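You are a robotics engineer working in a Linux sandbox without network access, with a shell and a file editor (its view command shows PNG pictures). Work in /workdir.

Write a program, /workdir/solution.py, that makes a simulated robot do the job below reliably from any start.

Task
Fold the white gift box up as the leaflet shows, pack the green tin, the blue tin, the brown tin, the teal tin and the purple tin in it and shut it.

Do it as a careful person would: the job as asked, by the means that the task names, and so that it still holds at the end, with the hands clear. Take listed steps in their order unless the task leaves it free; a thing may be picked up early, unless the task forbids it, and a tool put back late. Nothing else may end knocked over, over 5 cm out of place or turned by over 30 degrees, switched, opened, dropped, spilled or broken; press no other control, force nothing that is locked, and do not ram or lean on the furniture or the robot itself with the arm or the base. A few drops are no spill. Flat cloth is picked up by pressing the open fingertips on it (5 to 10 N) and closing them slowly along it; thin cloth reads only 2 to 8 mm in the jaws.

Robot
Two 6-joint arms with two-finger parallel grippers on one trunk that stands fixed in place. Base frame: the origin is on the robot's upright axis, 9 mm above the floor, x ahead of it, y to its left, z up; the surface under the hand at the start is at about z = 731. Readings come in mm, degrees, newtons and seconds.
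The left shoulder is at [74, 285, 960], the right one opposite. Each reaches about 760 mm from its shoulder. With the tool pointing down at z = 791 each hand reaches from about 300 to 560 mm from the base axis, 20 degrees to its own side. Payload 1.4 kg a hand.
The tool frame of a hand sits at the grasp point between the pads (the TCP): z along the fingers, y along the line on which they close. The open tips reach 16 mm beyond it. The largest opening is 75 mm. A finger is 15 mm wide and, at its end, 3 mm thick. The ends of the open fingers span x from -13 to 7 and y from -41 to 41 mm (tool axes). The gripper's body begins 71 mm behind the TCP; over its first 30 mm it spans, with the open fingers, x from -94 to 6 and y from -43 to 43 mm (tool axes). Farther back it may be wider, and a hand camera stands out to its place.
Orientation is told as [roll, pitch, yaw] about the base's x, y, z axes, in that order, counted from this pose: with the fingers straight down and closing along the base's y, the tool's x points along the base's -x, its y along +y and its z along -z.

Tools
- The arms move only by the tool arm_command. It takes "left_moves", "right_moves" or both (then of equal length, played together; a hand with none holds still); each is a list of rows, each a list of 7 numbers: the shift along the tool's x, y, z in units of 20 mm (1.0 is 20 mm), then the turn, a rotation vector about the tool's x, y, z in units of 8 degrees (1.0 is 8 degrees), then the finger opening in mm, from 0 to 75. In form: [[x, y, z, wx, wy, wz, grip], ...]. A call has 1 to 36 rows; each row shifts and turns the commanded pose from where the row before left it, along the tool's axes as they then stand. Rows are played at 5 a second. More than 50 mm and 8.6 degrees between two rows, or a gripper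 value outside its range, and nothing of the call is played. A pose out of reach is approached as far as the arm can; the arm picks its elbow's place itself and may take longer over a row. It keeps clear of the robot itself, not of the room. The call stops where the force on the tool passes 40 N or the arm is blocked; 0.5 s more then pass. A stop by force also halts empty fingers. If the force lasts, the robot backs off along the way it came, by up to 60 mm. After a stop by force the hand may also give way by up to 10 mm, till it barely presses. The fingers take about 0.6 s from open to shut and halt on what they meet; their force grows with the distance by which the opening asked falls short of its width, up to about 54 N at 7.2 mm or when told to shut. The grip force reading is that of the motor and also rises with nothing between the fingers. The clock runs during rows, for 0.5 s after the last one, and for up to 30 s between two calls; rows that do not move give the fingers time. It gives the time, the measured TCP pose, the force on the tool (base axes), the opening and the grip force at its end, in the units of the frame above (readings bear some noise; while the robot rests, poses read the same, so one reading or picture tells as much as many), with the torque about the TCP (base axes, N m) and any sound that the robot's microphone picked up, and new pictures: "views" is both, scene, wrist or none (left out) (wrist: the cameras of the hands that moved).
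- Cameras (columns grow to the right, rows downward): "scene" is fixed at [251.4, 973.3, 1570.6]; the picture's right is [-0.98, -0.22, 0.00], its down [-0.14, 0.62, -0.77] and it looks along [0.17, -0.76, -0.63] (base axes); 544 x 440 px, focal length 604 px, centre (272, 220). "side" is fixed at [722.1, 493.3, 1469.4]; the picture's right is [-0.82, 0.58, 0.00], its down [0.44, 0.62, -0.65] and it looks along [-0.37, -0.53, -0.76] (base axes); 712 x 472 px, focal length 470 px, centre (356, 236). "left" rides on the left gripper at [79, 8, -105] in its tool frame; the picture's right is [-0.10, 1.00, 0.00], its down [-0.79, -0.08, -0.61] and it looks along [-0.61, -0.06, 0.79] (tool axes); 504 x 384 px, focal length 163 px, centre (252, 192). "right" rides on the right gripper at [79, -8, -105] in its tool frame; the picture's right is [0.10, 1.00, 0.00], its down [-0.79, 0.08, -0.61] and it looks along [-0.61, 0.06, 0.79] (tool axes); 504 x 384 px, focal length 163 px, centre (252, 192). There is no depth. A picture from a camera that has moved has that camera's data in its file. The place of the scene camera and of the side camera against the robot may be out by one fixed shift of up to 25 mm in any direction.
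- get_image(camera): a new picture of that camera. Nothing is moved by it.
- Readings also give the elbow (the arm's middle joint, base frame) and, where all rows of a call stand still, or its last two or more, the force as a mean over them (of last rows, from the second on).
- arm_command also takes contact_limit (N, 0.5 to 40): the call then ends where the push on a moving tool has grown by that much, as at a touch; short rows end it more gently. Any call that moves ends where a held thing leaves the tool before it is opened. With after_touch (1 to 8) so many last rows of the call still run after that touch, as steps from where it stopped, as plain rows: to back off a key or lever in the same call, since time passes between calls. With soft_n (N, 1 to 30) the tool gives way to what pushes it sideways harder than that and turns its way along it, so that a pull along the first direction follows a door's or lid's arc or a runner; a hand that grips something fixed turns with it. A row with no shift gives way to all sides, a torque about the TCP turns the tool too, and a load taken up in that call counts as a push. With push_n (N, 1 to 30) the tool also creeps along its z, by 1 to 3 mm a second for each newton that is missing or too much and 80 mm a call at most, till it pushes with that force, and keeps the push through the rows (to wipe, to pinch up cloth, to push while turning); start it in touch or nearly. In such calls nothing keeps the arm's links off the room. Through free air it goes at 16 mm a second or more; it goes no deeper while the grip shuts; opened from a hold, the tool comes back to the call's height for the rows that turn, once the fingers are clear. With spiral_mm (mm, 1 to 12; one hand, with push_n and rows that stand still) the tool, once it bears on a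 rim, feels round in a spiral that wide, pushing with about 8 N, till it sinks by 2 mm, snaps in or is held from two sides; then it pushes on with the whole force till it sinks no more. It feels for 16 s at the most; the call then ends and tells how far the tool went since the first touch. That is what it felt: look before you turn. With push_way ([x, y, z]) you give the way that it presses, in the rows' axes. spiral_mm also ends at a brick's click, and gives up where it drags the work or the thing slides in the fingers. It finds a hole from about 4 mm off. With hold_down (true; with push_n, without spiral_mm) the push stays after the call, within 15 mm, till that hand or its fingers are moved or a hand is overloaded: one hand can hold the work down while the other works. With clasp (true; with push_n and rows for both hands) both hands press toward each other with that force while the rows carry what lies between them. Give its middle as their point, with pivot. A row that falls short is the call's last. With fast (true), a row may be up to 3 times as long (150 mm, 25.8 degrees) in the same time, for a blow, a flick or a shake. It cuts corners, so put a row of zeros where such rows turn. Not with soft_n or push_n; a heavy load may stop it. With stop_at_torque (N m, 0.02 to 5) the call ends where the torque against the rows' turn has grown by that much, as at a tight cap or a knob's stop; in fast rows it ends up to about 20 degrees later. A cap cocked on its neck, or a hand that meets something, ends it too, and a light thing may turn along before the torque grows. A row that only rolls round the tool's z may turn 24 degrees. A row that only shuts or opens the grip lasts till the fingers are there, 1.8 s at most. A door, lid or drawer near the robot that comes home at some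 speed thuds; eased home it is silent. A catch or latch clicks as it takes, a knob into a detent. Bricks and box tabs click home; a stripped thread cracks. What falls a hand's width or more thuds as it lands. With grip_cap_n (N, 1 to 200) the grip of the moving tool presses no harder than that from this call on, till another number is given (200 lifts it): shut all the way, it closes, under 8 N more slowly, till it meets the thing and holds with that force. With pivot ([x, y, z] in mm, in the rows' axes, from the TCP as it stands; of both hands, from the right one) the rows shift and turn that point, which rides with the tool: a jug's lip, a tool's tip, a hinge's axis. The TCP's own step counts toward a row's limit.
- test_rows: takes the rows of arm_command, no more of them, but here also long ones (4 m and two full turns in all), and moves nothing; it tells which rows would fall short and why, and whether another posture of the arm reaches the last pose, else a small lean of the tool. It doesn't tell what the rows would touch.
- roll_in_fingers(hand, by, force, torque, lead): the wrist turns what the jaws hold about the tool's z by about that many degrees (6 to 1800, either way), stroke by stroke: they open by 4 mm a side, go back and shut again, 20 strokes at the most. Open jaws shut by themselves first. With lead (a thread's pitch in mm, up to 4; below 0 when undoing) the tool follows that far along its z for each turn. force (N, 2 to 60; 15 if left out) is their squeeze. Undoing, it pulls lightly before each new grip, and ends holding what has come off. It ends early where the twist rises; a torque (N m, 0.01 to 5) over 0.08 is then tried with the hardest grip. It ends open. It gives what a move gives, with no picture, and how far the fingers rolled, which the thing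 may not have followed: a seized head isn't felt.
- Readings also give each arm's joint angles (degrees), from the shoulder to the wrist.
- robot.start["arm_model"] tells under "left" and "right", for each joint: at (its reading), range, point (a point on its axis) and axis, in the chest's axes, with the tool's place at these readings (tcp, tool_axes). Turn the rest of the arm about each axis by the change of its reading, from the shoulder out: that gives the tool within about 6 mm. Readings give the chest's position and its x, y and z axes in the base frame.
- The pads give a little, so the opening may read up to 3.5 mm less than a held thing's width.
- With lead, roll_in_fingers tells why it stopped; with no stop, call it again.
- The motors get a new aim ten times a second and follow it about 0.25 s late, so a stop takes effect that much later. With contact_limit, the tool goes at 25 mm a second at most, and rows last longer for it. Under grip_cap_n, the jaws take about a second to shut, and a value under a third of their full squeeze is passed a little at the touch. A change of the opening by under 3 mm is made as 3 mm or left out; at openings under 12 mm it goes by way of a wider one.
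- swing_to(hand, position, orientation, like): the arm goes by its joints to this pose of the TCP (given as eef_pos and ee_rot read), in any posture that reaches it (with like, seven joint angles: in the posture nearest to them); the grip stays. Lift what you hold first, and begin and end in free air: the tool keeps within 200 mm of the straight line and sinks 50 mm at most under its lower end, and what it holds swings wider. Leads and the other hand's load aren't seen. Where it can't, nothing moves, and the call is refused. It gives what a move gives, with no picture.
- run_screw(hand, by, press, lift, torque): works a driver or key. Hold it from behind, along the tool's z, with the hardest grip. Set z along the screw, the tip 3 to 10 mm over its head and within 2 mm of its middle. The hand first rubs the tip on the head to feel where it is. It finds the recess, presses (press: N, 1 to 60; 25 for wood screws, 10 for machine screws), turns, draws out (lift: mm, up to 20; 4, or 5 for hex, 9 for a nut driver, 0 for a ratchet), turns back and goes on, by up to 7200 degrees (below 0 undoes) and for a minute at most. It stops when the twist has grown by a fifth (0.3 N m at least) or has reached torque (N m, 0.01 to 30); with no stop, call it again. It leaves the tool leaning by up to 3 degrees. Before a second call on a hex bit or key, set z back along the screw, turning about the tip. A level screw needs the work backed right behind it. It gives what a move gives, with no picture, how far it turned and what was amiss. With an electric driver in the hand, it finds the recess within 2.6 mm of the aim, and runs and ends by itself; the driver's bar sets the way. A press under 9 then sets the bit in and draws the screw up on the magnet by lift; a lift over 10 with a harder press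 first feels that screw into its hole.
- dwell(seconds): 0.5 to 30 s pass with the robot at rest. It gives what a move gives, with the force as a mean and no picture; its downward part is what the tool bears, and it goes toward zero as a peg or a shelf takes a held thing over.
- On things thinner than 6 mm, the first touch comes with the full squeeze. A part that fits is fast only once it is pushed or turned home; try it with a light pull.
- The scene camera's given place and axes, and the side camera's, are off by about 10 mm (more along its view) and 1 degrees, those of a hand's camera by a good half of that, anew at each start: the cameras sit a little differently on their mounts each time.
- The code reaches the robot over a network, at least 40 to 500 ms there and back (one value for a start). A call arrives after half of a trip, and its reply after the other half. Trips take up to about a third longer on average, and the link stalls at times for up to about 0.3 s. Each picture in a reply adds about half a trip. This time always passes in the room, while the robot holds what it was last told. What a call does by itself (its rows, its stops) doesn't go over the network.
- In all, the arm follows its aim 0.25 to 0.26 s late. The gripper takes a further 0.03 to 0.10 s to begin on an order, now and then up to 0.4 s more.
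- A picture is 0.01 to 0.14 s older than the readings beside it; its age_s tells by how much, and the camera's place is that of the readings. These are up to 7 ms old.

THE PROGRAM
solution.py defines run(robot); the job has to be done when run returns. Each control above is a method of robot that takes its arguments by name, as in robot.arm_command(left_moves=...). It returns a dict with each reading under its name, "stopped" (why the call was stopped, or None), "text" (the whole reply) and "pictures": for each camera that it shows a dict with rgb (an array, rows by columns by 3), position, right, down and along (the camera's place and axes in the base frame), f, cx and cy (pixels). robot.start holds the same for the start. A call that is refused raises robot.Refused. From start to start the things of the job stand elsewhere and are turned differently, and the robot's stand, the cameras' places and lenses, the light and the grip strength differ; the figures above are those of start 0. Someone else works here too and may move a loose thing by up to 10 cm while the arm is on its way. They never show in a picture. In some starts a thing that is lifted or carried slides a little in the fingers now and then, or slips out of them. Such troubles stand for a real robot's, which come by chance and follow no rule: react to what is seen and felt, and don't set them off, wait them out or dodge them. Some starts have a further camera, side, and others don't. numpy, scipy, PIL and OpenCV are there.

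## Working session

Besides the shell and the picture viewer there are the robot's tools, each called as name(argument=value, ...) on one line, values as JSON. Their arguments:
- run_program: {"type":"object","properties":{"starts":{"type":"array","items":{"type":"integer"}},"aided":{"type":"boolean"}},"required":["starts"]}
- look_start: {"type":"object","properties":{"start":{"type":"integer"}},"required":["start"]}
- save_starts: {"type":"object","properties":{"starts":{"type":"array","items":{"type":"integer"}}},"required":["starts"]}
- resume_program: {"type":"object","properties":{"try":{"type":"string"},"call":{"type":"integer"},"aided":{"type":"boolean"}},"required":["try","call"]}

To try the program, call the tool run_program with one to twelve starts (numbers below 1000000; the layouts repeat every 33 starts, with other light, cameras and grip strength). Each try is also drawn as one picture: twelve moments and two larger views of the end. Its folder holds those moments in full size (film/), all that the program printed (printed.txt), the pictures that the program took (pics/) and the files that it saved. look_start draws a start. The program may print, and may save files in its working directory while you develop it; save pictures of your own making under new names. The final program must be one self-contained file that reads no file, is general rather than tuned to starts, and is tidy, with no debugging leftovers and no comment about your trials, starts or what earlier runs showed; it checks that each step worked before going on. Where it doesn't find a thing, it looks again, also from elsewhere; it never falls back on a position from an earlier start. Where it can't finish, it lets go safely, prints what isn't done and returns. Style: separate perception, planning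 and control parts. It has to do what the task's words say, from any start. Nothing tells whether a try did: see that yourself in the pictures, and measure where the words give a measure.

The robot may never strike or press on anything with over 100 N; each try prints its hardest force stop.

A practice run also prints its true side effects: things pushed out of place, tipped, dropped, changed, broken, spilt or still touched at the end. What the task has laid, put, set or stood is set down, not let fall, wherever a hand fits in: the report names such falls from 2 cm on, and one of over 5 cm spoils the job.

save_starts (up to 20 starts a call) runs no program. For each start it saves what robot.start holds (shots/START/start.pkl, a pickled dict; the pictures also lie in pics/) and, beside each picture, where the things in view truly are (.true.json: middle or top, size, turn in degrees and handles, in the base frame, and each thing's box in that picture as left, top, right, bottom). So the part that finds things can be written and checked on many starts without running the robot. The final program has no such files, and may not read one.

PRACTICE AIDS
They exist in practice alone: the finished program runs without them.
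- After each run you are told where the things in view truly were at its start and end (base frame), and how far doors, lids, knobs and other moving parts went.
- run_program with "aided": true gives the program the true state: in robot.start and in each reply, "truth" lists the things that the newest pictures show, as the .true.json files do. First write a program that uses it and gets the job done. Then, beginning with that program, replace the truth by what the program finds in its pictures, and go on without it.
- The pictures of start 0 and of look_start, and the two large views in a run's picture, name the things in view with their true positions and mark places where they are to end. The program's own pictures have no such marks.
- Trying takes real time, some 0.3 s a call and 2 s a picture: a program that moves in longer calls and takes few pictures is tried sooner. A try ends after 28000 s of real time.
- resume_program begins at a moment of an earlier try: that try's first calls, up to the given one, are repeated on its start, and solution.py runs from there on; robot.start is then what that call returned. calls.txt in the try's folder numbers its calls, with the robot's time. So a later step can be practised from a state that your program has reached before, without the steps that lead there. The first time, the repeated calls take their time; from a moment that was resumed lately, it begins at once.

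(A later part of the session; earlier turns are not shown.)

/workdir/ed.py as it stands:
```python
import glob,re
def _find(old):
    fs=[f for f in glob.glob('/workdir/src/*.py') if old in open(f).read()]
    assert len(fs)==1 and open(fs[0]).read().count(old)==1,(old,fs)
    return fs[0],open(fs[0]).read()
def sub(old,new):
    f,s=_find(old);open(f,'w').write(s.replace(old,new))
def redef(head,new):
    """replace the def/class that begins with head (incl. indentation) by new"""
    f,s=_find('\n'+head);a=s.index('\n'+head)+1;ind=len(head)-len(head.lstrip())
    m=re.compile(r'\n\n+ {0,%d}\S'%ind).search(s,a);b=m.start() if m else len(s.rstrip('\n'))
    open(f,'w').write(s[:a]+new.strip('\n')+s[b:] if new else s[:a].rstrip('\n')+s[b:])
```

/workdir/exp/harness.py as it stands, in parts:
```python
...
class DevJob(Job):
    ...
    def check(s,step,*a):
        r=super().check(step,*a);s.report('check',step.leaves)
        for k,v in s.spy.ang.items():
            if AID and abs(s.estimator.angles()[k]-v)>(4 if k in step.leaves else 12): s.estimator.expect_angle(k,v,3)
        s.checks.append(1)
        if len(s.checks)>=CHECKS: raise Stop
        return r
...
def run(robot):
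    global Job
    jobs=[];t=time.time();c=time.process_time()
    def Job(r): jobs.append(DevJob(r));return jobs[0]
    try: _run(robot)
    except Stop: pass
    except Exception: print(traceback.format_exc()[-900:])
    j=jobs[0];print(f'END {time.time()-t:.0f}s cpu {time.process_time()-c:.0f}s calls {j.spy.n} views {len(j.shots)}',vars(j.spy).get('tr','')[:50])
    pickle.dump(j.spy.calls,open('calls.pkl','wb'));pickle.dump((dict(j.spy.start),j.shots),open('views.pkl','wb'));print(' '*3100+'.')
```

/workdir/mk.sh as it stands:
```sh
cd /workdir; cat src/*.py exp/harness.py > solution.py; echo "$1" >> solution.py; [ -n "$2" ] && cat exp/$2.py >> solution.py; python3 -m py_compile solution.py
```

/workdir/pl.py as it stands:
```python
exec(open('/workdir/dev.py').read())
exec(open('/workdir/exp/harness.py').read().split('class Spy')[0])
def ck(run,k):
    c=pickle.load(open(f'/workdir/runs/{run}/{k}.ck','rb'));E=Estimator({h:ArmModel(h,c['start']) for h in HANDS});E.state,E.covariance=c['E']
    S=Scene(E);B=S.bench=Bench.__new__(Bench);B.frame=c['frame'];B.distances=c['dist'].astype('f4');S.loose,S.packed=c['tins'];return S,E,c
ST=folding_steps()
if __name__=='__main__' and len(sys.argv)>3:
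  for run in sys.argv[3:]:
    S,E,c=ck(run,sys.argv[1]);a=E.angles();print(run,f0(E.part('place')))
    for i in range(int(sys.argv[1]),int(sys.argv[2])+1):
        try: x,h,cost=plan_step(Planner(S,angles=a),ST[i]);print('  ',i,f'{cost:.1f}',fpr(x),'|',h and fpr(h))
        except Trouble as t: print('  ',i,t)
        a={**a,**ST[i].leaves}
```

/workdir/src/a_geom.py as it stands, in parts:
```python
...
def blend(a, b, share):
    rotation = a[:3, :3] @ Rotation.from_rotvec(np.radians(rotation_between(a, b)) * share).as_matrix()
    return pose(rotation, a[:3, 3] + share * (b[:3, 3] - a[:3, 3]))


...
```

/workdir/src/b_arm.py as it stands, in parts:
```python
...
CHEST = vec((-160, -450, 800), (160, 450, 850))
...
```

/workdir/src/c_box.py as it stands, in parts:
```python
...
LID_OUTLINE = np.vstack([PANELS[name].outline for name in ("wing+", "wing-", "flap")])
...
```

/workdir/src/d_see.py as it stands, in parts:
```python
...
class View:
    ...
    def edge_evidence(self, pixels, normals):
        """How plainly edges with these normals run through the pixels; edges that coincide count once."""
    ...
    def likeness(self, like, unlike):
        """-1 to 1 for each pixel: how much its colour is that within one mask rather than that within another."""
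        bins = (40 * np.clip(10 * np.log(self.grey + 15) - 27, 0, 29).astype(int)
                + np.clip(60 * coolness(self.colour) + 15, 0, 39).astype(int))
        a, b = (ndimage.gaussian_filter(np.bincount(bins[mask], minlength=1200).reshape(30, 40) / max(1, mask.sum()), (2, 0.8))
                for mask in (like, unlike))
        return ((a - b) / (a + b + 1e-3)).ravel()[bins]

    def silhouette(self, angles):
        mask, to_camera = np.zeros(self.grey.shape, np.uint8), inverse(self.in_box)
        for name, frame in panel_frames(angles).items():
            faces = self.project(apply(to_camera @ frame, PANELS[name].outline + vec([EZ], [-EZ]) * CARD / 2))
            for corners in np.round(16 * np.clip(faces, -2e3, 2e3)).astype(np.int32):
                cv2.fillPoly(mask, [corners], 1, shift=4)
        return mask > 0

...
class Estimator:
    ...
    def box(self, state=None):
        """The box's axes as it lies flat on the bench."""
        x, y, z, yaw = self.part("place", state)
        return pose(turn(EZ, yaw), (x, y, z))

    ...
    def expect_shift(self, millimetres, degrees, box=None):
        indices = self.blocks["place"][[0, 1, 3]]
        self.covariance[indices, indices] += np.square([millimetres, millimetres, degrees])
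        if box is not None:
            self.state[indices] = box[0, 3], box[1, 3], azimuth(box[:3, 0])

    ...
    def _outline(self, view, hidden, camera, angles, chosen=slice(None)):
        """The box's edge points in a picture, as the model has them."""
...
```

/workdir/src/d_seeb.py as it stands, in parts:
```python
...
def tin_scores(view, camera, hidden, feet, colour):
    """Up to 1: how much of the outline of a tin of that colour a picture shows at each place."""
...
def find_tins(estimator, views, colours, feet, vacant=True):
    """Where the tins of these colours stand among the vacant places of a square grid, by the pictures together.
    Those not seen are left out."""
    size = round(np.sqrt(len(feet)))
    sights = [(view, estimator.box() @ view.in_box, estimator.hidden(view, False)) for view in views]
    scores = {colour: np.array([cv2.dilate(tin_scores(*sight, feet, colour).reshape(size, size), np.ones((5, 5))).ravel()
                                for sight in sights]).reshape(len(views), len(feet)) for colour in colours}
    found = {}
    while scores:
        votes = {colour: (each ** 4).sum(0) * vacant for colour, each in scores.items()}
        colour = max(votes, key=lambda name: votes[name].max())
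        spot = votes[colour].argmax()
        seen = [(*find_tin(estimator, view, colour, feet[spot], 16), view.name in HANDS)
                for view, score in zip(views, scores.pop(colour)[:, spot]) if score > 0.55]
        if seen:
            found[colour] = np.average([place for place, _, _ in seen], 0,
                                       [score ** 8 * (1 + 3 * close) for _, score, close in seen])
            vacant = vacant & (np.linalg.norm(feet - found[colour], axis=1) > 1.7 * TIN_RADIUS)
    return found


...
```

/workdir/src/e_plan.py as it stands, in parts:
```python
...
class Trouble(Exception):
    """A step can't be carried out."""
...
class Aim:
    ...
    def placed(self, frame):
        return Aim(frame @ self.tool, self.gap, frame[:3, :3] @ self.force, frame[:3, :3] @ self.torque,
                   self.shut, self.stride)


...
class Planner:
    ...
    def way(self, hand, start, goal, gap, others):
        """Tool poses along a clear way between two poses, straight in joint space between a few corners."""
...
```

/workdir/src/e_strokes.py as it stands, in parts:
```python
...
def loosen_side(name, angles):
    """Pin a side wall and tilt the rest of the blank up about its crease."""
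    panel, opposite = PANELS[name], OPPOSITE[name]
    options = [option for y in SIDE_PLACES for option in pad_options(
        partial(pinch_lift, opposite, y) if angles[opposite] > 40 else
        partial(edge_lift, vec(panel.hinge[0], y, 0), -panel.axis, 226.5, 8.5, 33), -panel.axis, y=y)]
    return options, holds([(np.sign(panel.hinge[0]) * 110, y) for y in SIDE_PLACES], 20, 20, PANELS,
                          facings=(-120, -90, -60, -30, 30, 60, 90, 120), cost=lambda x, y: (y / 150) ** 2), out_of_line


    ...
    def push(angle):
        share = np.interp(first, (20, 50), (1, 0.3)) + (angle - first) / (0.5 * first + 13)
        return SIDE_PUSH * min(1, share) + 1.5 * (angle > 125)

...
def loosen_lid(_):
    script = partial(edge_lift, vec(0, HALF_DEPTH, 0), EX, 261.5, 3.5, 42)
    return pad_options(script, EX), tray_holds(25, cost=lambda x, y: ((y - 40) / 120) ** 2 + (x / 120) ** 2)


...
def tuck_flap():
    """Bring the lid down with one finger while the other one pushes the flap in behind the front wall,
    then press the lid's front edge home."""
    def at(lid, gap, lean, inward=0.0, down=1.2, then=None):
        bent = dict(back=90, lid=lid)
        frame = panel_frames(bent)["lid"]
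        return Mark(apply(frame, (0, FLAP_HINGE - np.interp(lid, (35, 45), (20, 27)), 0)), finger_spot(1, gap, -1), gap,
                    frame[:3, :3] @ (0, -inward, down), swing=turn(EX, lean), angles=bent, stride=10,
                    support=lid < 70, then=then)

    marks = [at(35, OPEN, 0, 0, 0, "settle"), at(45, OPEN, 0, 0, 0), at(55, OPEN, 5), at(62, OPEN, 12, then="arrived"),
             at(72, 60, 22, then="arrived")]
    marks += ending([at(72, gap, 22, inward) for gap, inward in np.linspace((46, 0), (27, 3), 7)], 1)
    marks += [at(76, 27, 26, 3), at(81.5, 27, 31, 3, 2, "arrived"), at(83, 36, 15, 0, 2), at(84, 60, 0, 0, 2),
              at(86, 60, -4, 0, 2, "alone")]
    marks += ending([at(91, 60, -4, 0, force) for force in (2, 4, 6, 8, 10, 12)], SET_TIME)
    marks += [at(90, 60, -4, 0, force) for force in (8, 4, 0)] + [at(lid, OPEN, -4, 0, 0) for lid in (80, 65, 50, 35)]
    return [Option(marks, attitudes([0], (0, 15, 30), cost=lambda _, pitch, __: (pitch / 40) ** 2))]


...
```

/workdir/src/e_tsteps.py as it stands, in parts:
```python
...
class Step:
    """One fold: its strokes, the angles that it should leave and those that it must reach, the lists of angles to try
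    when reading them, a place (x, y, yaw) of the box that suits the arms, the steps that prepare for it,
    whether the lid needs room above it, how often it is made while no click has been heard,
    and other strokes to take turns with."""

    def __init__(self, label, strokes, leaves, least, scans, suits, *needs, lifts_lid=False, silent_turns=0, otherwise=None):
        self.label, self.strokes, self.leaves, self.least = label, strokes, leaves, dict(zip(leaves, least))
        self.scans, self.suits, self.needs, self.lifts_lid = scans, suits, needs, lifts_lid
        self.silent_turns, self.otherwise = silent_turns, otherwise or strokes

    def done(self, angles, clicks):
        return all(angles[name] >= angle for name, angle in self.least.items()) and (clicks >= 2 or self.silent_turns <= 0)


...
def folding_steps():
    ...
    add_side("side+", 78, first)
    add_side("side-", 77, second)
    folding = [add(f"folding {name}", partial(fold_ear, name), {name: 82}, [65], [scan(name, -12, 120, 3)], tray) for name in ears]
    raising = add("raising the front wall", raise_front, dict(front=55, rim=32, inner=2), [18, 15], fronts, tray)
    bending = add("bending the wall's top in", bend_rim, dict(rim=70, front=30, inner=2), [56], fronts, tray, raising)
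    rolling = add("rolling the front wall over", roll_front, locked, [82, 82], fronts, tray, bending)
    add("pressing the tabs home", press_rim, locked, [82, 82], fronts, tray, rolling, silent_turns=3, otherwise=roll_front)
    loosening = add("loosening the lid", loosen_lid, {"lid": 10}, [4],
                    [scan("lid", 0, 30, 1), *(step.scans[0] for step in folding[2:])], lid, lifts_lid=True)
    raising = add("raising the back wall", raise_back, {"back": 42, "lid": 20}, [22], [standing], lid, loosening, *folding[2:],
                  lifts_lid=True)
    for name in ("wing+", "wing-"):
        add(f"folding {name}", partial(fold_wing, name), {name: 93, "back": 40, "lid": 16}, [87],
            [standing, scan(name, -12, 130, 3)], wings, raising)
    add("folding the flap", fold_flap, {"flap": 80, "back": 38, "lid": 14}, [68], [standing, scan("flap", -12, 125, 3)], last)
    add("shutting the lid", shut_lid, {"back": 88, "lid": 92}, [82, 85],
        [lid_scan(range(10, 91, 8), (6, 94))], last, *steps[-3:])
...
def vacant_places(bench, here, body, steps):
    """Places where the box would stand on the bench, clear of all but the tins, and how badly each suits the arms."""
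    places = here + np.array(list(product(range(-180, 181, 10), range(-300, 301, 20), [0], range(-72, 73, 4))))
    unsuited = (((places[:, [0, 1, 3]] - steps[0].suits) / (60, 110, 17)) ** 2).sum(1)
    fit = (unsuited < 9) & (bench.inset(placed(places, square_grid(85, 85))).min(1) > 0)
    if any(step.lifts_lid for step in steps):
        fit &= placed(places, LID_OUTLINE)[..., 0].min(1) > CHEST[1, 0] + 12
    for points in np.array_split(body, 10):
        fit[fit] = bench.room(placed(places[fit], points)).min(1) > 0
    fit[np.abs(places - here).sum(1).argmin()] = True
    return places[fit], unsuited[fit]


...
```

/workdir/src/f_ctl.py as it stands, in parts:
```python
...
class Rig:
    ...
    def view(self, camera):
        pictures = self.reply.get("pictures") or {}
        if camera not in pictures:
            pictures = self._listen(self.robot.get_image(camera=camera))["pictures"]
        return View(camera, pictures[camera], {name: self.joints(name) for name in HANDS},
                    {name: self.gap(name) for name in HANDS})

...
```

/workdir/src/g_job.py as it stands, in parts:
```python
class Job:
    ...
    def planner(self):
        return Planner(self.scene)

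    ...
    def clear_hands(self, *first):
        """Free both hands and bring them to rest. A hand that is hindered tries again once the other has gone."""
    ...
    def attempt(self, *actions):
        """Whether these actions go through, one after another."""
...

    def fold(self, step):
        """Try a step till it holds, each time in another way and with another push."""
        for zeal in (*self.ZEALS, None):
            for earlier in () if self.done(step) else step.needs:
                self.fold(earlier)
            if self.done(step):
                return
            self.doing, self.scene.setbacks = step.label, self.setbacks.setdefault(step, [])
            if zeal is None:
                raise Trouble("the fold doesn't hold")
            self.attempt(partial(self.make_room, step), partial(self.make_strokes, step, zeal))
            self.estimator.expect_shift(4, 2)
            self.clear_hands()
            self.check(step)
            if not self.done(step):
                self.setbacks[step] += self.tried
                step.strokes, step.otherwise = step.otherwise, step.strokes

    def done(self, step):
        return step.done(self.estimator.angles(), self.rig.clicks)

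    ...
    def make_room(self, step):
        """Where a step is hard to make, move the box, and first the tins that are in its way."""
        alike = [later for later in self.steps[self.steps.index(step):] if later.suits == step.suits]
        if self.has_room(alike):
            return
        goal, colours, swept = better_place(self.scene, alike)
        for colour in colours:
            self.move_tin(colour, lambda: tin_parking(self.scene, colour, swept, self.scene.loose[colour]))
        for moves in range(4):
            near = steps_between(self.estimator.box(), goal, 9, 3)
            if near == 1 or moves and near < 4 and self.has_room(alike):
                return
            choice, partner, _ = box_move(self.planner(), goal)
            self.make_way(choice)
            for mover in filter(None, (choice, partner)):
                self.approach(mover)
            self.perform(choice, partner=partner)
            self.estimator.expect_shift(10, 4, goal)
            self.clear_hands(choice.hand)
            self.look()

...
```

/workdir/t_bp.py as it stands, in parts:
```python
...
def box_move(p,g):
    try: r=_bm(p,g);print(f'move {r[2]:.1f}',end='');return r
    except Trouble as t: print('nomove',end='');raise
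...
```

```bash
cd /workdir && python3 - <<'E'
exec(open('/workdir/ed.py').read())
sub("cost=lambda _, pitch, __: (pitch / 40) ** 2))]","cost=lambda _, pitch, __: (pitch / 40) ** 2), hover=235)]")
sub("226.5, 8.5, 33)","226.5, 8.5, 32)")
sub("EX, 261.5, 3.5, 42)","EX, 261.5, 3.5, 38)")
E
cat src/d_see.py | sed -n 1,470p
```

```text
# ---------------------------------------------------------------------------
# Perception
# ---------------------------------------------------------------------------

class View:
    """One picture with its lens and the arm readings that go with it."""

    def __init__(self, name, picture, joints, gaps):
        self.name, self.joints, self.gaps = name, joints, gaps
        self.rgb = np.asarray(picture["rgb"], np.uint8)
        self.stated, self.in_box = camera_pose(picture), None
        self.focal = picture["f"]
        self.centre = vec(picture["cx"], picture["cy"]) - 0.5
        self.grey = cv2.GaussianBlur(self.rgb.astype(np.float32) @ np.float32([0.55, 0.4, 0.05]), (0, 0), 0.7)
        self.slopes = np.dstack(np.gradient(np.log(self.grey + 15))[::-1])
        self.colour = cv2.GaussianBlur(self.rgb.astype(np.float32), (0, 0), 1.0) + 5
        self.paleness = np.log(self.grey + 15) / 2 - 3 * coolness(self.colour)

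    def edge_evidence(self, pixels, normals):
        """How plainly edges with these normals run through the pixels; edges that coincide count once."""
        if not len(pixels):
            return 0.0
        offsets = np.arange(-2, 3)
        slopes = sample(self.slopes, pixels[:, None] + offsets[:, None] * normals[:, None])
        across = np.abs((slopes * normals[:, None]).sum(-1))
        along = np.abs((slopes * (normals[:, None, ::-1] * (1, -1))).sum(-1))
        plain = np.maximum(0, across - 2 * along) ** 2
        strength = (plain / (plain + 0.02 ** 2) * (1 - offsets ** 2 / 8)).max(1)
        crowd = (np.exp(-np.minimum(cdist(pixels, pixels, "sqeuclidean") / 12, 20)) * (normals @ normals.T) ** 2).sum(1)
        return np.sum((strength - 0.4) / crowd)

    def likeness(self, like, unlike):
        """-1 to 1 for each pixel: how much its colour is that within one mask rather than that within another."""
        bins = (40 * np.clip(10 * np.log(self.grey + 15) - 27, 0, 29).astype(int)
                + np.clip(60 * coolness(self.colour) + 15, 0, 39).astype(int))
        a, b = (ndimage.gaussian_filter(np.bincount(bins[mask], minlength=1200).reshape(30, 40) / max(1, mask.sum()), (2, 0.8))
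                for mask in (like, unlike))
        return ((a - b) / (a + b + 1e-3)).ravel()[bins]

    def silhouette(self, angles):
        mask, to_camera = np.zeros(self.grey.shape, np.uint8), inverse(self.in_box)
        for name, frame in panel_frames(angles).items():
            faces = self.project(apply(to_camera @ frame, PANELS[name].outline + vec([EZ], [-EZ]) * CARD / 2))
            for corners in np.round(16 * np.clip(faces, -2e3, 2e3)).astype(np.int32):
                cv2.fillPoly(mask, [corners], 1, shift=4)
        return mask > 0

    def project(self, points):
        return self.centre + self.focal * points[..., :2] / np.maximum(points[..., 2:], 1.0)

    def rays(self, pixels):
        flat = (np.asarray(pixels, float) - self.centre) / self.focal
        return np.concatenate([flat, np.ones_like(flat[..., :1])], -1)

    def shows(self, points, border=3):
        pixels = self.project(points)
        size = self.grey.shape[::-1]
        return (points[..., 2] > 15) & ((pixels > border) & (pixels < np.subtract(size, border + 1))).all(-1)

    def normal_rates(self, points, normals):
        """Pixels moved along each picture normal per mm that a point moves (camera axes)."""
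        depth = points[:, 2:]
        return self.focal / depth * np.c_[normals, -(normals * points[:, :2] / depth).sum(1)]


def coolness(colours):
    """Above zero for the blue and green of the bench tops, about zero for card."""
    cool, red = colours[..., 1:].max(-1), colours[..., 0]
    return (cool - red) / (cool + red)


def masked(image, hidden):
    """The image with no value where it is hidden, nor from its border on."""
    return np.pad(np.where(hidden, np.nan, image)[1:-1, 1:-1], 1, constant_values=np.nan).astype(np.float32)


def sample(image, pixels):
    count = pixels.size // 2
    rows = np.resize(np.clip(pixels, -1e4, 1e4).astype(np.float32), (count // 512 + 1, 512, 2))
    values = cv2.remap(image, rows, None, cv2.INTER_LINEAR, borderMode=cv2.BORDER_REPLICATE)
    return values.reshape(-1, *image.shape[2:])[:count].reshape(pixels.shape[:-1] + image.shape[2:])


def nearest_steps(grey, pixels, normals, spread, either_way):
    """Offset along each normal of the likeliest step from bright to dark, and its contrast."""
    reach = int(min(30, np.ceil(2.5 * spread.max()))) + 2
    offsets = np.arange(-reach - 2, reach + 3)
    along = np.c_[-normals[:, 1], normals[:, 0]][:, None]
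    line = pixels[:, None] + offsets[:, None] * normals[:, None]
    profile = sum(sample(grey, line + shift * along) for shift in (-1.5, 0, 1.5)) / 3
    drop = profile[:, :-2] - profile[:, 2:]
    drop = np.where(either_way[:, None], np.abs(drop), drop)
    before, here, after = drop[:, :-2], drop[:, 1:-1], drop[:, 2:]
    contrast = np.maximum(here, 0) / (np.maximum(profile[:, :-4], profile[:, 4:]) + 15)
    merit = np.sqrt(np.minimum(contrast, 0.3)) * np.exp(-0.5 * (offsets[2:-2] / (1.5 * spread[:, None] + 1)) ** 2)
    rows, best = np.arange(len(pixels)), np.argmax(merit * (here >= before) * (here >= after), 1)
    a, b, c = before[rows, best], here[rows, best], after[rows, best]
    return offsets[best + 2] + np.clip(0.5 * (a - c) / (a - 2 * b + c - 1e-6), -1, 1), contrast[rows, best]


def robust_step(rates, misses, weights, tolerance, prior_information, current):
    """One Gauss-Newton step that lets outliers fade; gives the step and the information."""
    step = np.zeros(len(current))
    for widen in (2.0, 1.4, 1.0, 1.0):
        fade = 1 / (1 + ((misses - rates @ step) / (widen * tolerance)) ** 2) ** 2
        weighted = rates.T * (weights * fade)
        information = weighted @ rates + prior_information
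        step = np.linalg.solve(information, weighted @ misses - prior_information @ current)
    return step, information


class BoxEdges:
    """Points along the cut edges and creases of the blank, and which of them a camera sees."""

    SPACING, GRID, CORNER = 5.0, 2.0, vec(-140, -195)

    def __init__(self):
        self.names = list(PANELS)
        rows = []
        for index, panel in enumerate(PANELS.values()):
            for edge in panel.free_edges:
                rows += self._along(panel.outline[edge], panel.outline[edge + 1], index, False)
            if panel.parent:
                rows += self._along(panel.outline[-1], panel.outline[0], index, True)
        for x0, x1, y0, y1 in SLOTS:
            rows += self._along(vec(x1 - 2, y0, CARD / 2), vec(x0 + 2, y0, CARD / 2), 0, False)
            rows += self._along(vec(x0 + 2, y1, CARD / 2), vec(x1 - 2, y1, CARD / 2), 0, False)
        self.points, self.outward, self.panel, self.crease = (np.array(column) for column in zip(*rows))
        self.parent = np.array([self.names.index(p.parent or "floor") for p in PANELS.values()])
        self.carries = np.eye(len(self.names), dtype=bool)
        for index in range(1, len(self.names)):
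            self.carries[index] |= self.carries[self.parent[index]]
        self.labels = np.full((int(560 * self.GRID), int(280 * self.GRID)), 255, np.uint8)
        for index, panel in enumerate(PANELS.values()):
            cv2.fillPoly(self.labels, [self._cells(panel.outline)], index)
        for x0, x1, y0, y1 in SLOTS:
            cv2.fillPoly(self.labels, [self._cells(np.array([(x0, y0), (x1, y0), (x1, y1), (x0, y1)]))], 255)

    def _along(self, a, b, index, crease):
        count = max(1, round(np.linalg.norm(b - a) / self.SPACING))
        return [(a + (k + 0.5) / count * (b - a), np.cross(unit(b - a), EZ), index, crease) for k in range(count)]

    def _cells(self, points):
        cells = np.round((points[..., :2] - self.CORNER) * self.GRID)
        return np.clip(cells, 0, np.subtract(self.labels.shape[::-1], 1)).astype(np.int32)

    def hanging_on(self, creases):
        return self.carries[self.panel][:, [self.names.index(name) for name in creases]].any(1)

    def covers(self, points):
        """Whether points (box axes) lie under the flat blank."""
        cells = self._cells(points)
        return self.labels[cells[..., 1], cells[..., 0]] < 255

    def hits(self, frames, eye, points):
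        """For each panel and ray from the eye through a point: how far behind the point they meet."""
        rays = unit(points - eye)
        origins = np.einsum("pji,pj->pi", frames[:, :3, :3], eye - frames[:, :3, 3])
        local = rays @ frames[:, :3, :3]
        depth = (CARD / 2 - origins[:, 2:]) / np.where(np.abs(local[..., 2]) < 1e-6, 1e-6, local[..., 2])
        cells = self._cells(origins[:, None] + depth[..., None] * local)
        met = (self.labels[cells[..., 1], cells[..., 0]] == np.arange(len(frames))[:, None]) & (depth > 0)
        return np.where(met, depth - np.linalg.norm(points - eye, axis=1), np.inf)

    def visible(self, frames, eye, chosen=slice(None)):
        """Index, place and outward direction of the points in sight; the card's half thickness
        as a vector where its cut face shows; and whether more card lies behind them."""
        index = np.arange(len(self.points))[chosen]
        panel, crease = self.panel[index], self.crease[index]
        own, parent = frames[panel], frames[self.parent[panel]]
        points = np.einsum("nij,nj->ni", own[:, :3, :3], self.points[index]) + own[:, :3, 3]
        outward = np.einsum("nij,nj->ni", own[:, :3, :3], self.outward[index])
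        face, parent_face = own[:, :3, 2], parent[:, :3, 2]
        to_eye = unit(eye - points)
        facing, parent_facing = (face * to_eye).sum(1), (parent_face * to_eye).sum(1)
        aside = unit(np.cross(np.cross(face, outward), to_eye))
        aside *= np.sign((aside * outward).sum(1))[:, None]
        cut_shows = ((outward * to_eye).sum(1) > 0) & ~crease
        ridge = crease & (facing * parent_facing < 0)
        near = np.sign(facing)[:, None] * face * CARD / 2
        bend = (face * parent_face).sum(1)
        corner = (near + np.sign(parent_facing)[:, None] * parent_face * CARD / 2) / np.maximum(1 + bend, 0.7)[:, None]
        points = points + np.where(ridge[:, None], aside * CARD * 0.43,
                                   np.where(crease[:, None], corner, near * ~cut_shows[:, None]))
        depth = self.hits(frames, eye, points + aside * np.where(cut_shows, 2.5, 1.2)[:, None])
        columns = np.arange(len(index))
        depth[panel, columns] = np.inf
        depth[self.parent[panel[crease]], columns[crease]] = np.inf
        depth = depth.min(0)
        keep = (depth > np.where(crease, -1, 4)) & ~(crease & (bend > 0.9))
        on_card = np.isfinite(depth) | (crease & ~ridge)
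        return index[keep], points[keep], aside[keep], (near * cut_shows[:, None])[keep], on_card[keep]


class Estimator:
    """A Kalman filter over the box's place and creases and the errors of the arms and cameras,
    fed by the edges of the box in the pictures."""

    PLAY = vec(0.2, 0.15, 0.25, 0.6, 0.5, 0.4)
    ROCK = vec(0.3, 0.15, 0.15)
    FINGER_OUTLINE = np.array([(7.1, 23.4, -57), (7, 21.6, -49.2), (6.6, 6.4, -12), (6.3, 1.8, 14.6),
                               (6.3, 0, 14.6), (-7.6, 0, 14.6), (-17.6, 0, 4), (-39.4, 0, -30)])

    def __init__(self, arms):
        self.arms, self.edges = arms, BoxEdges()
        self.blocks, means, spreads = {}, [], []
        parts = [("place", np.zeros(4), np.ones(4)), ("rock", np.zeros(3), self.ROCK),
                 ("angles", np.zeros(len(CREASES)), np.full(len(CREASES), 0.05))]
        for name in HANDS:
            parts += [((name, "offset"), np.zeros(6), vec(1.3, 0.8, 0.9, 2.3, 2.3, 1.5)),
                      ((name, "sag"), vec(0, 0.03, 0.15, 0.3, 0.3, 0), vec(0.01, 0.06, 0.15, 0.3, 0.4, 0.01)),
                      ((name, "play"), np.zeros(6), self.PLAY),
                      ((name, "slack"), np.zeros(3), np.full(3, 2.0)),
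                      ((name, "mount"), np.zeros(6), vec(3, 3, 6, 0.45, 0.45, 0.45))]
        parts += [((name, "mount"), np.zeros(6), vec(13, 13, 18, 0.8, 0.8, 0.8)) for name in ("scene", "side")]
        for key, mean, spread in parts:
            self.blocks[key] = np.arange(len(means), len(means) + len(mean))
            means += list(mean)
            spreads += list(spread)
        self.state, self.covariance = np.array(means), np.diag(np.square(spreads))
        self.clutter = np.zeros((0, 4))

    def part(self, key, state=None):
        return (self.state if state is None else state)[self.blocks[key]]

    def reset(self, indices, values, spreads):
        self.covariance[indices, :] = self.covariance[:, indices] = 0
        self.covariance[indices, indices] = np.square(spreads)
        self.state[indices] = values

    def box(self, state=None):
        """The box's axes as it lies flat on the bench."""
        x, y, z, yaw = self.part("place", state)
        return pose(turn(EZ, yaw), (x, y, z))

    def angles(self):
        return dict(zip(CREASES, self.part("angles")))

    def angle_spread(self, name):
        index = self.blocks["angles"][CREASES.index(name)]
        return np.sqrt(self.covariance[index, index])

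    def expect_angle(self, name, degrees, spread):
        self.reset(self.blocks["angles"][CREASES.index(name)], degrees, spread)

    def expect_shift(self, millimetres, degrees, box=None):
        indices = self.blocks["place"][[0, 1, 3]]
        self.covariance[indices, indices] += np.square([millimetres, millimetres, degrees])
        if box is not None:
            self.state[indices] = box[0, 3], box[1, 3], azimuth(box[:3, 0])

    def arm_moved(self, name, joint_travel):
        indices = self.blocks[name, "play"]
        kept = 0.9 * np.exp(-joint_travel / 40)
        self.state[indices] *= kept
        self.covariance[indices, :] *= kept
        self.covariance[:, indices] *= kept
        self.covariance[indices, indices] += (1 - kept ** 2) * self.PLAY ** 2

    def joint_error(self, name, joints, state=None):
        return (self.part((name, "offset"), state) + self.part((name, "play"), state)
                + self.part((name, "sag"), state) * self.arms[name].weight_torques(joints))

    def tool(self, name, joints, state=None):
        """Where a tool truly is at these joint readings."""
        tool = self.arms[name].chain(joints + self.joint_error(name, joints, state))[0]
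        return tool @ pose(None, self.part((name, "slack"), state))

    def readings_for(self, name, tool):
        """The joint readings at which a tool truly stands at this pose."""
        joints = self.arms[name].solve(tool @ pose(None, -self.part((name, "slack"))))[0]
        return joints - self.joint_error(name, joints)

    def mount(self, name, state=None):
        return self.arms[name].camera @ twist(self.part((name, "mount"), state))

    def camera(self, view, state=None):
        if view.name in HANDS:
            return self.tool(view.name, view.joints[view.name], state) @ self.mount(view.name, state)
        return view.stated @ twist(self.part((view.name, "mount"), state))

    def _camera_in_box(self, view, state=None):
        return inverse(self.box(state) @ twist(np.r_[0, 0, self.part("rock", state), 0])) @ self.camera(view, state)

    def hidden(self, view, by_tins=True):
        """Mask of the pixels that the robot or a tin covers."""
        mask = np.zeros(view.grey.shape, np.uint8)
        to_camera = inverse(self.camera(view))
        spheres = [self.clutter] * by_tins
        for name in HANDS:
            if name == view.name:
                mask |= self._own_hand(view)
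            else:
                centres, radii = self.arms[name].hull(self.tool(name, view.joints[name]), view.gaps[name])
                spheres.append(np.c_[centres, radii + 5])
        spheres = np.vstack(spheres)
        centres = apply(to_camera, spheres[:, :3])
        rows, columns = mask.shape
        rays = unit(view.rays(np.stack(np.meshgrid(np.arange(2, columns, 4), np.arange(2, rows, 4)), -1)))
        faces = (CHEST + vec([-8], [8]) - inverse(to_camera)[:3, 3])[:, None, None] / (rays @ to_camera[:3, :3] + 1e-9)
        covered = behind_spheres(rays, centres, spheres[:, 3]) | (faces.min(0).max(-1, initial=0) < faces.max(0).min(-1))
        return mask | cv2.resize(covered.astype(np.uint8), (columns, rows), interpolation=cv2.INTER_NEAREST)

    def _own_hand(self, view):
        mask = np.zeros(view.grey.shape, np.uint8)
        opening = (0, view.gaps[view.name] / 2, 0)
        tip = np.array([(7, 0, 16), (-8, 0, 16), (7, 2, 16), (7, 7, -12), (7, 0, -12), (-30, 0, -12)]) + opening
        root = np.array([(7, 7, -12), (-30, 0, -12), (7, 23, -49), (7, 25, -62), (7, 0, -62),
                         (-85, 0, -52), (-85, 24, -66)]) + opening
        body = np.array([(x, y, z) for x in (7, -94) for y in (-45, 45) for z in (-58, -85)]
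                        + [(-15, y, -150) for y in (-30, 30)])
        for piece in (tip, root, tip * (1, -1, 1), root * (1, -1, 1), body):
            pixels = view.project(apply(inverse(self.mount(view.name)), piece))
            cv2.fillConvexPoly(mask, cv2.convexHull(pixels.astype(np.int32)), 1)
        return cv2.dilate(mask, np.ones((9, 9), np.uint8))

    def see_fingers(self, view):
        """Find how a hand's camera sits on its mount from the outline of its fingers."""
        points, along = [], []
        for edge, count in enumerate((5, 12, 12, 2, 0, 6, 8)):
            a, b = self.FINGER_OUTLINE[edge:edge + 2] + (0, view.gaps[view.name] / 2, 0)
            points += [a + (k + 0.5) / count * (b - a) for k in range(count)]
            along += [unit(b - a)] * count
        points = np.vstack([points, np.multiply(points, (1, -1, 1))])
        along = np.vstack([along, np.multiply(along, (-1, 1, -1))])
        indices = self.blocks[view.name, "mount"]
        prior = self.covariance[np.ix_(indices, indices)] + np.diag(np.square([0.2, 0.2, 0.4, 0.03, 0.03, 0.1]))
        change = np.zeros(6)
        for spread in (6, 4, 3, 2, 1.2, 0.8, 0.6):
            to_camera = inverse(self.mount(view.name) @ twist(change))
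            local = apply(to_camera, points)
            pixels = view.project(local)
            normals = unit(view.project(apply(to_camera, points + 0.1 * along)) - pixels)[:, ::-1] * (1, -1)
            misses, contrast = nearest_steps(view.grey, pixels, normals, np.full(len(pixels), spread),
                                             np.zeros(len(pixels), bool))
            rate = view.normal_rates(local, normals)
            step, information = robust_step(-np.c_[rate, np.radians(np.cross(local, rate))], misses,
                                            (contrast > 0.08) / spread ** 2, spread, np.linalg.inv(prior), change)
            change += step
        quality = np.mean((np.abs(misses) < 1) & (contrast > 0.08))
        if quality > 0.6:
            self._absorb(np.eye(len(self.state))[indices], prior, change, information)
        return quality

    def feel(self, name, joints, spot, height):
        """Take in that the fingertip at a spot of a hand bears on something of that height; gives how far off that was."""
        corners = [(x, spot[1] + y, FINGER_END) for x in (-7.5, 7.5) for y in (-2, 2)]

        def above(state):
            return apply(inverse(self.box(state)) @ self.tool(name, joints, state), corners)[:, 2].min() - height

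        miss, noise = above(self.state), 0.7 ** 2
        rates = np.array([[above(self.state + 0.01 * row) - miss for row in np.eye(len(self.state))]]) / 0.01
        prior = rates @ self.covariance @ rates.T
        if abs(miss) < 13:
            self._absorb(rates, prior, -miss * prior[0] / (prior[0] + noise), 1 / prior + 1 / noise)
        return miss

    def _absorb(self, rates, prior, change, information):
        gain = self.covariance @ rates.T @ np.linalg.inv(prior)
        self.state += gain @ change
        self.covariance -= gain @ (prior - np.linalg.inv(information)) @ gain.T
        self.covariance = (self.covariance + self.covariance.T) / 2

    def _view_rates(self, view, camera):
        """How the camera's pose against the box, and the creases, follow from the state."""
        rates = np.zeros((6 + len(CREASES), len(self.state)))
        rates[6:, self.blocks["angles"]] = np.eye(len(CREASES))
        for key, indices in self.blocks.items():
            if key in ("place", "rock") or key[0] == view.name:
                for index in indices:
                    state = self.state.copy()
                    state[index] += 0.01
                    moved = self._camera_in_box(view, state)
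                    rates[:6, index] = np.r_[apply(inverse(camera), moved[:3, 3]), rotation_between(camera, moved)] / 0.01
        return rates

    def _outline(self, view, hidden, camera, angles, chosen=slice(None)):
        """The box's edge points in a picture, as the model has them."""
        frames = np.array(list(panel_frames(dict(zip(CREASES, angles))).values()))
        index, points, aside, thickness, on_card = self.edges.visible(frames, camera[:3, 3], chosen)
        to_camera = inverse(camera)
        keep = view.shows(apply(to_camera, points))
        cells = np.round(view.project(apply(to_camera, points[keep]))).astype(int)
        keep[keep] = hidden[cells[:, 1], cells[:, 0]] == 0
        local = apply(to_camera, points[keep])
        normals = unit((aside[keep] @ camera[:3, :3])[:, :2])
        rate = view.normal_rates(local, normals)
        return SimpleNamespace(frames=frames, panel=self.edges.panel[index[keep]], points=points[keep], local=local,
                               pixels=view.project(local), normals=normals, rate=rate, on_card=on_card[keep],
                               band=np.abs((rate * (thickness[keep] @ camera[:3, :3])).sum(1)))

    def _outline_rates(self, outline, camera):
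        columns = [-outline.rate, -np.radians(np.cross(outline.local, outline.rate))]
        rate = outline.rate @ camera[:3, :3].T
        for index, name in enumerate(CREASES, 1):
            frame, panel = outline.frames[index], PANELS[name]
            motion = np.cross(frame[:3, :3] @ panel.axis, outline.points - apply(frame, panel.hinge))
            columns.append(np.radians((motion * rate).sum(1)) * self.edges.carries[outline.panel, index])
        return np.column_stack(columns)

    def rate_angles(self, view, trials):
        """How well a picture's edges and colours bear out each trial, a dict of angles for some of the creases."""
        hidden, trials = self.hidden(view), [{**self.angles(), **trial} for trial in trials]
        shapes, shown = [view.silhouette(angles) for angles in trials], hidden == 0
        sure, possible = np.all(shapes, 0), ndimage.maximum_filter(np.any(shapes, 0), 5)
        card = view.likeness(ndimage.minimum_filter(sure, 5) & shown, ndimage.maximum_filter(possible, 45) & ~possible & shown)
        card *= shown & ~ndimage.maximum_filter(sure, 3)
        outlines = (self._outline(view, hidden, view.in_box, angles.values()) for angles in trials)
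        return np.array([view.edge_evidence(outline.pixels, outline.normals) + 0.06 * card[shape].sum()
                         for outline, shape in zip(outlines, shapes)])

    def search(self, view, millimetres, degrees, without=()):
        """The slide of the box over the bench that best fits its silhouette to a picture, and how well."""
        camera, hidden = self._camera_in_box(view), self.hidden(view)
        frames = np.array(list(panel_frames(self.angles()).values()))
        _, points, aside, _, on_card = self.edges.visible(frames, camera[:3, 3], ~self.edges.hanging_on(without))
        points, aside = points[~on_card][::2], aside[~on_card][::2]
        if len(points) < 10:
            return 0.0, np.eye(4)
        paleness = masked(view.paleness, hidden)
        best = (0.0, np.eye(4))
        for step, reach, swing in ((12, millimetres, degrees), (4, 16, 4)):
            pairs = np.array([points - step * aside, points + step * aside])
            shifts = square_grid(step, reach)
            around, best = best[1], (-1.0, best[1])
            for yaw in np.arange(-swing, swing + 0.1, step / 4):
                to_camera = inverse(camera) @ around
                local = apply(to_camera @ pose(turn(EZ, yaw)), pairs) + (shifts @ to_camera[:3, :3].T)[:, None, None]
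                values = sample(paleness, view.project(local.astype(np.float32)))
                scores = np.nansum(np.clip((values[:, 0] - values[:, 1]) / 0.5, 0, 1) - 0.35, 1) / len(points)
                if scores.max() > best[0]:
                    best = (scores.max(), around @ pose(turn(EZ, yaw), shifts[scores.argmax()]))
        return best

    def see_box(self, view, slide=None, without=()):
        """Fit the box, but for what hangs on some creases, to a picture and take the result in, beginning
        where a search has found it if there was one. Gives the share of edges that fit, or NaN if few are in sight."""
        hidden, start = self.hidden(view), self._camera_in_box(view)
        view.in_box, rates = start, self._view_rates(view, start)
        noise = np.r_[0.4, 0.4, 0.6, 0.1, 0.1, 0.1, np.minimum(1.0, [self.angle_spread(n) for n in CREASES])]
        prior = rates @ self.covariance @ rates.T + np.diag(noise ** 2)
        first = start if slide is None else inverse(slide) @ start
        change = np.r_[apply(inverse(start), first[:3, 3]), rotation_between(start, first), np.zeros(len(CREASES))]
        for narrowing in (1.0, 0.7, 0.45, 0.28, 0.15, 0.07, 0.03, 0.0):
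            camera = start @ twist(change[:6])
            outline = self._outline(view, hidden, camera, self.part("angles") + change[6:], ~self.edges.hanging_on(without))
            if (~outline.on_card).sum() < 35:
                return np.nan
            slopes = self._outline_rates(outline, camera)
            spread = narrowing * np.minimum(np.sqrt(((slopes @ prior) * slopes).sum(1)), 14 if slide is None else 5)
            spread += 0.6 + 0.4 * outline.band
            misses, contrast = nearest_steps(view.grey, outline.pixels, outline.normals, spread, outline.on_card)
            misses -= 0.6 * np.clip(misses, -outline.band, outline.band)
            trust = np.clip(contrast / np.where(outline.on_card, 0.06, 0.12) - 0.3, 0, 1) / (1 + outline.on_card)
            step, information = robust_step(slopes, misses, 0.5 * trust / spread ** 2, spread,
                                            np.linalg.inv(prior), change)
            change += step
        fits = (np.abs(misses) < 1.2 + 0.4 * outline.band) & (trust > 0.1)
        quality = np.average(fits, weights=np.where(outline.on_card, 0.2, 1))
        self.last = (view, hidden, outline, fits)  # DEV
        if quality > 0.45:
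            self._absorb(rates, prior, change, information)
            view.in_box = start @ twist(change[:6])
        return quality
```

```bash
cd /workdir && python3 - <<'E'
exec(open('/workdir/ed.py').read())
redef("    def rate_angles(",'''
    def rate_angles(self, view, trials):
        """How well a picture's edges and colours bear out each trial, a dict of angles for some of the creases."""
        hidden, trials = self.hidden(view), [{**self.angles(), **trial} for trial in trials]
        cover, shown = sum(view.silhouette(angles).astype(np.int16) for angles in trials), hidden == 0
        sure, possible = cover == len(trials), ndimage.maximum_filter(cover > 0, 5)
        around = ndimage.maximum_filter(possible, 45) & ~possible
        card = view.likeness(ndimage.minimum_filter(sure, 5) & shown, around & shown)
        card *= shown & ~ndimage.maximum_filter(sure, 3)
        outlines = (self._outline(view, hidden, view.in_box, angles.values()) for angles in trials)
        return np.array([view.edge_evidence(outline.pixels, outline.normals) + 0.06 * card[view.silhouette(angles)].sum()
                         for outline, angles in zip(outlines, trials)])
''')
sub("lifts_lid=False, silent_turns=0, otherwise=None):","lifts_lid=False, silent_turns=0, otherwise=None,\n                 optional=False):")
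sub("self.silent_turns, self.otherwise = silent_turns, otherwise or strokes","self.silent_turns, self.otherwise, self.optional = silent_turns, otherwise or strokes, optional")
sub("    and other strokes to take turns with.","    other strokes to take turns with, and whether the job can go on without it.")
sub("for step in folding[2:])], lid, lifts_lid=True)","for step in folding[2:])], lid, lifts_lid=True, optional=True)")
redef("    def fold(self, step):",'''
    def fold(self, step):
        """Try a step till it holds, each time in another way and with another push."""
        for zeal in self.ZEALS[:2] if step.optional else self.ZEALS:
            for earlier in () if self.done(step) else step.needs:
                self.fold(earlier)
            if self.done(step):
                return
            self.doing, self.scene.setbacks = step.label, self.setbacks.setdefault(step, [])
            self.attempt(partial(self.make_room, step), partial(self.make_strokes, step, zeal))
            self.estimator.expect_shift(4, 2)
            self.clear_hands()
            self.check(step)
            if not self.done(step):
                self.setbacks[step] += self.tried
                step.strokes, step.otherwise = step.otherwise, step.strokes
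        if not (self.done(step) or step.optional):
            raise Trouble("the fold doesn't hold")
''')
E
cat t_bp.py; cat dev.py | head -30; sed -n '/^0 /,/^1 /p' runs/103_start110/printed.txt | cut -c1-160
```

```text
exec(open('/workdir/pl.py').read().split("if __name__")[0])
S,E,c=ck(sys.argv[1],int(sys.argv[2]));k=int(sys.argv[2])
_sc=step_cost;_bm=box_move
def step_cost(p,s):
    r=_sc(p,s)
    if s is ST[k]: print('\n',f0([*p.box[:2,3],azimuth(p.box[:3,0])]),end=' ')
    print(f'{r:.1f}',end=' ');return r
def box_move(p,g):
    try: r=_bm(p,g);print(f'move {r[2]:.1f}',end='');return r
    except Trouble as t: print('nomove',end='');raise
try: r=better_place(S,[s for s in ST[k:] if s.suits==ST[k].suits]);print('\n=>',f0([*r[0][:2,3],azimuth(r[0][:3,0])]),r[1])
except Trouble as t: print(t)
import pickle,sys,glob,json,time
for f in sorted(glob.glob('/workdir/src/*.py')): exec(compile(open(f).read(),f,'exec'))
np.set_printoptions(suppress=True,precision=1,linewidth=200)
def draw_last(E,k=2):
    v,hid,o,fits=E.last
    I=cv2.resize(v.rgb[...,::-1],None,fx=k,fy=k,interpolation=cv2.INTER_CUBIC)
    for p,f,c in zip(o.pixels,fits,o.on_card):
        cv2.circle(I,tuple(int(round(x)) for x in (p+.5)*k-.5),1,((255,200,0) if c else (0,255,0)) if f else ((255,0,255) if c else (0,0,255)),-1)
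    return I
def grid(ims,cols,out='/workdir/v/m.png'):
    h=max(i.shape[0] for i in ims);w=max(i.shape[1] for i in ims)
    W=np.zeros((h*-(-len(ims)//cols),w*cols,3),np.uint8)
    for k,i in enumerate(ims): W[k//cols*h:k//cols*h+i.shape[0],k%cols*w:k%cols*w+i.shape[1]]=i
    cv2.imwrite(out,W)
def draw_hull(pic,arms,tools,gaps,k=1.5):
    I=cv2.resize(np.asarray(pic['rgb'])[...,::-1],None,fx=k,fy=k);I=(255*(I/255.)**.6).astype(np.uint8);C=inverse(camera_pose(pic))
    for h in tools:
        c,r=arms[h].hull(tools[h],gaps[h]);c=apply(C,c)
        for p,rr in list(zip(c,r))[28:]:
            if p[2]>50: cv2.circle(I,(int(k*(pic['cx']+pic['f']*p[0]/p[2])),int(k*(pic['cy']+pic['f']*p[1]/p[2]))),int(k*pic['f']*rr/p[2]),(0,255,0) if h=='left' else (0,0,255),1)
    return I
0 loosening side+ #22
  goal [359 18 12] ['blue', 'green']
    r[-20 -315](-30,30,0) #25 [24 -377 0]
     blue  [25 -377 -0] e4
    r[-192 -212](45,-0,0) #51 [-253 -394 -0]
     green  [-254 -395 -0] e6
    l[0 0](15,-0,0) #73  0.8
    r[0 -118](90,-0,0) #97  -0.0 0.5
    r[0 -118](90,-0,0) #117  0.5 0.7
    r[0 -118](90,-0,0) #137  0.0 0.7
  moved #149 box[356 17 743 17] err[-2 -3 -4 -0]
loosening side+: the lid lies under the robot's chest
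  check #155 box[356 17 743 17] err[-2 -3 -4 -0] side+=0/0 side-=1/0
  goal [366 17 13] []
    r[0 -50](-60,-0,0) #163  -0.3 0.4
  moved #175 box[362 17 743 16] err[-2 -4 -4 -0]
loosening side+: the lid lies under the robot's chest
  check #179 box[362 17 743 16] err[-2 -4 -4 -0] side+=0/0 side-=1/0
  goal [362 17 12] []
    r[0 -118](30,-0,0) #185  -0.6 -0.0
    r[0 -118](30,-0,0) #203  -0.8 0.3
    r[0 -118](30,-0,0) #221  -0.6 0.1
    r[0 -118](30,-0,0) #239  -0.3 -0.0
  moved #251 box[362 17 743 15] err[-1 -4 -4 -1]
loosening side+: the lid lies under the robot's chest
  check #255 box[362 17 743 15] err[-1 -4 -4 -1] side+=1/0 side-=1/0
  goal [372 37 15] []
    r[0 -118](-15,-0,0) #261  -0.4 0.5
  moved #273 box[364 22 743 15] err[-2 -4 -4 -0]
    l[110 -30](-90,20,0) #278  -0.5
    r[-149 -60](90,42,-6) #285  0.4
  check #310 box[364 23 744 15] err[-3 -3 -3 -1] side+=11/13 side-=1/1
1 raising side+ #310
```

```bash
cd /workdir && python3 - <<'E'
exec(open('/workdir/ed.py').read())
sub("choice, partner, _ = box_move(self.planner(), goal)","choice, partner, _ = box_move(self.planner(), blend(self.estimator.box(), goal, 1 + 0.8 * moves / near))")
sub('"""Where a step is hard to make, move the box, and first the tins that are in its way."""','''"""Where a step is hard to make, move the box, and first the tins that are in its way.
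        The box trails the soft arms, so each further move aims farther beyond the goal."""''')
sub("        fit &= placed(places, LID_OUTLINE)[..., 0].min(1) > CHEST[1, 0] + 12\n","""        ahead = placed(places, LID_OUTLINE)[..., 0].min(1) - CHEST[1, 0]
        fit, unsuited = fit & (ahead > 12), unsuited + np.interp(ahead, (12, 32), (1.5, 0))
""")
sub("""    scores = {colour: np.array([cv2.dilate(tin_scores(*sight, feet, colour).reshape(size, size), np.ones((5, 5))).ravel()
                                for sight in sights]).reshape(len(views), len(feet)) for colour in colours}
""","""
    def score_map(sight, colour):
        grid = np.concatenate([tin_scores(*sight, part, colour) for part in np.array_split(feet, len(feet) // 4000 + 1)])
        return cv2.dilate(grid.reshape(size, size), np.ones((5, 5))).ravel()

    scores = {colour: np.reshape([score_map(sight, colour) for sight in sights], (-1, len(feet))) for colour in colours}
""")
E
sed -n '/^def blend/,/^def /p' src/a_geom.py; /usr/bin/time -v python3 t_bp.py 103_start110 0 2>&1 | egrep "^ \[|=>|Maximum res|Elapsed" | cut -c1-150
```

```text
def blend(a, b, share):
    rotation = a[:3, :3] @ Rotation.from_rotvec(np.radians(rotation_between(a, b)) * share).as_matrix()
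    return pose(rotation, a[:3, 3] + share * (b[:3, 3] - a[:3, 3]))


def heading(degrees):
```

```bash
cd /workdir && cat >> t_bp.py <<'E'
import resource;print('RSS',resource.getrusage(0).ru_maxrss//1024,'MB',time.process_time())
E
python3 t_bp.py 103_start110 0 2>&1 | tail -12| cut -c1-150; sed -i "s/print(f'END {time.time()-t:.0f}s cpu/import resource;print(f'END {time.time()-t:.0f}s {resource.getrusage(0).ru_maxrss\/\/1024}M cpu/" exp/harness.py; tail -3 exp/harness.py | cut -c1-200
```

```text
 [329 -2 -0] 14.0 
 [299 38 -0] 14.0 
 [329 -2 4] 14.0 
 [319 38 4] 14.0 
 [279 198 48] 14.0 
 [339 18 8] 14.0 
 [319 -2 -0] 14.0 
 [329 18 4] 14.0 
 [319 -2 4] 14.0 
 [319 18 4] 14.0 
=> [359 18 12] ['blue', 'green']
RSS 169 MB 17.274718796
    except Exception: print(traceback.format_exc()[-900:])
    j=jobs[0];import resource;print(f'END {time.time()-t:.0f}s {resource.getrusage(0).ru_maxrss//1024}M cpu {time.process_time()-c:.0f}s calls {j.spy.n} views {len(j.shots)}',vars(j.spy).get('tr','')[
    pickle.dump(j.spy.calls,open('calls.pkl','wb'));pickle.dump((dict(j.spy.start),j.shots),open('views.pkl','wb'));print(' '*3100+'.')
```

```bash
cd /workdir && ./mk.sh "" && tail -3 solution.py | cut -c1-80; du -sh runs; df -h /workdir | tail -1
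```

```text
    j=jobs[0];import resource;print(f'END {time.time()-t:.0f}s {resource.getrusa
    pickle.dump(j.spy.calls,open('calls.pkl','wb'));pickle.dump((dict(j.spy.star

13G	runs
/dev/vda        252G   16G   66G  19% /
```

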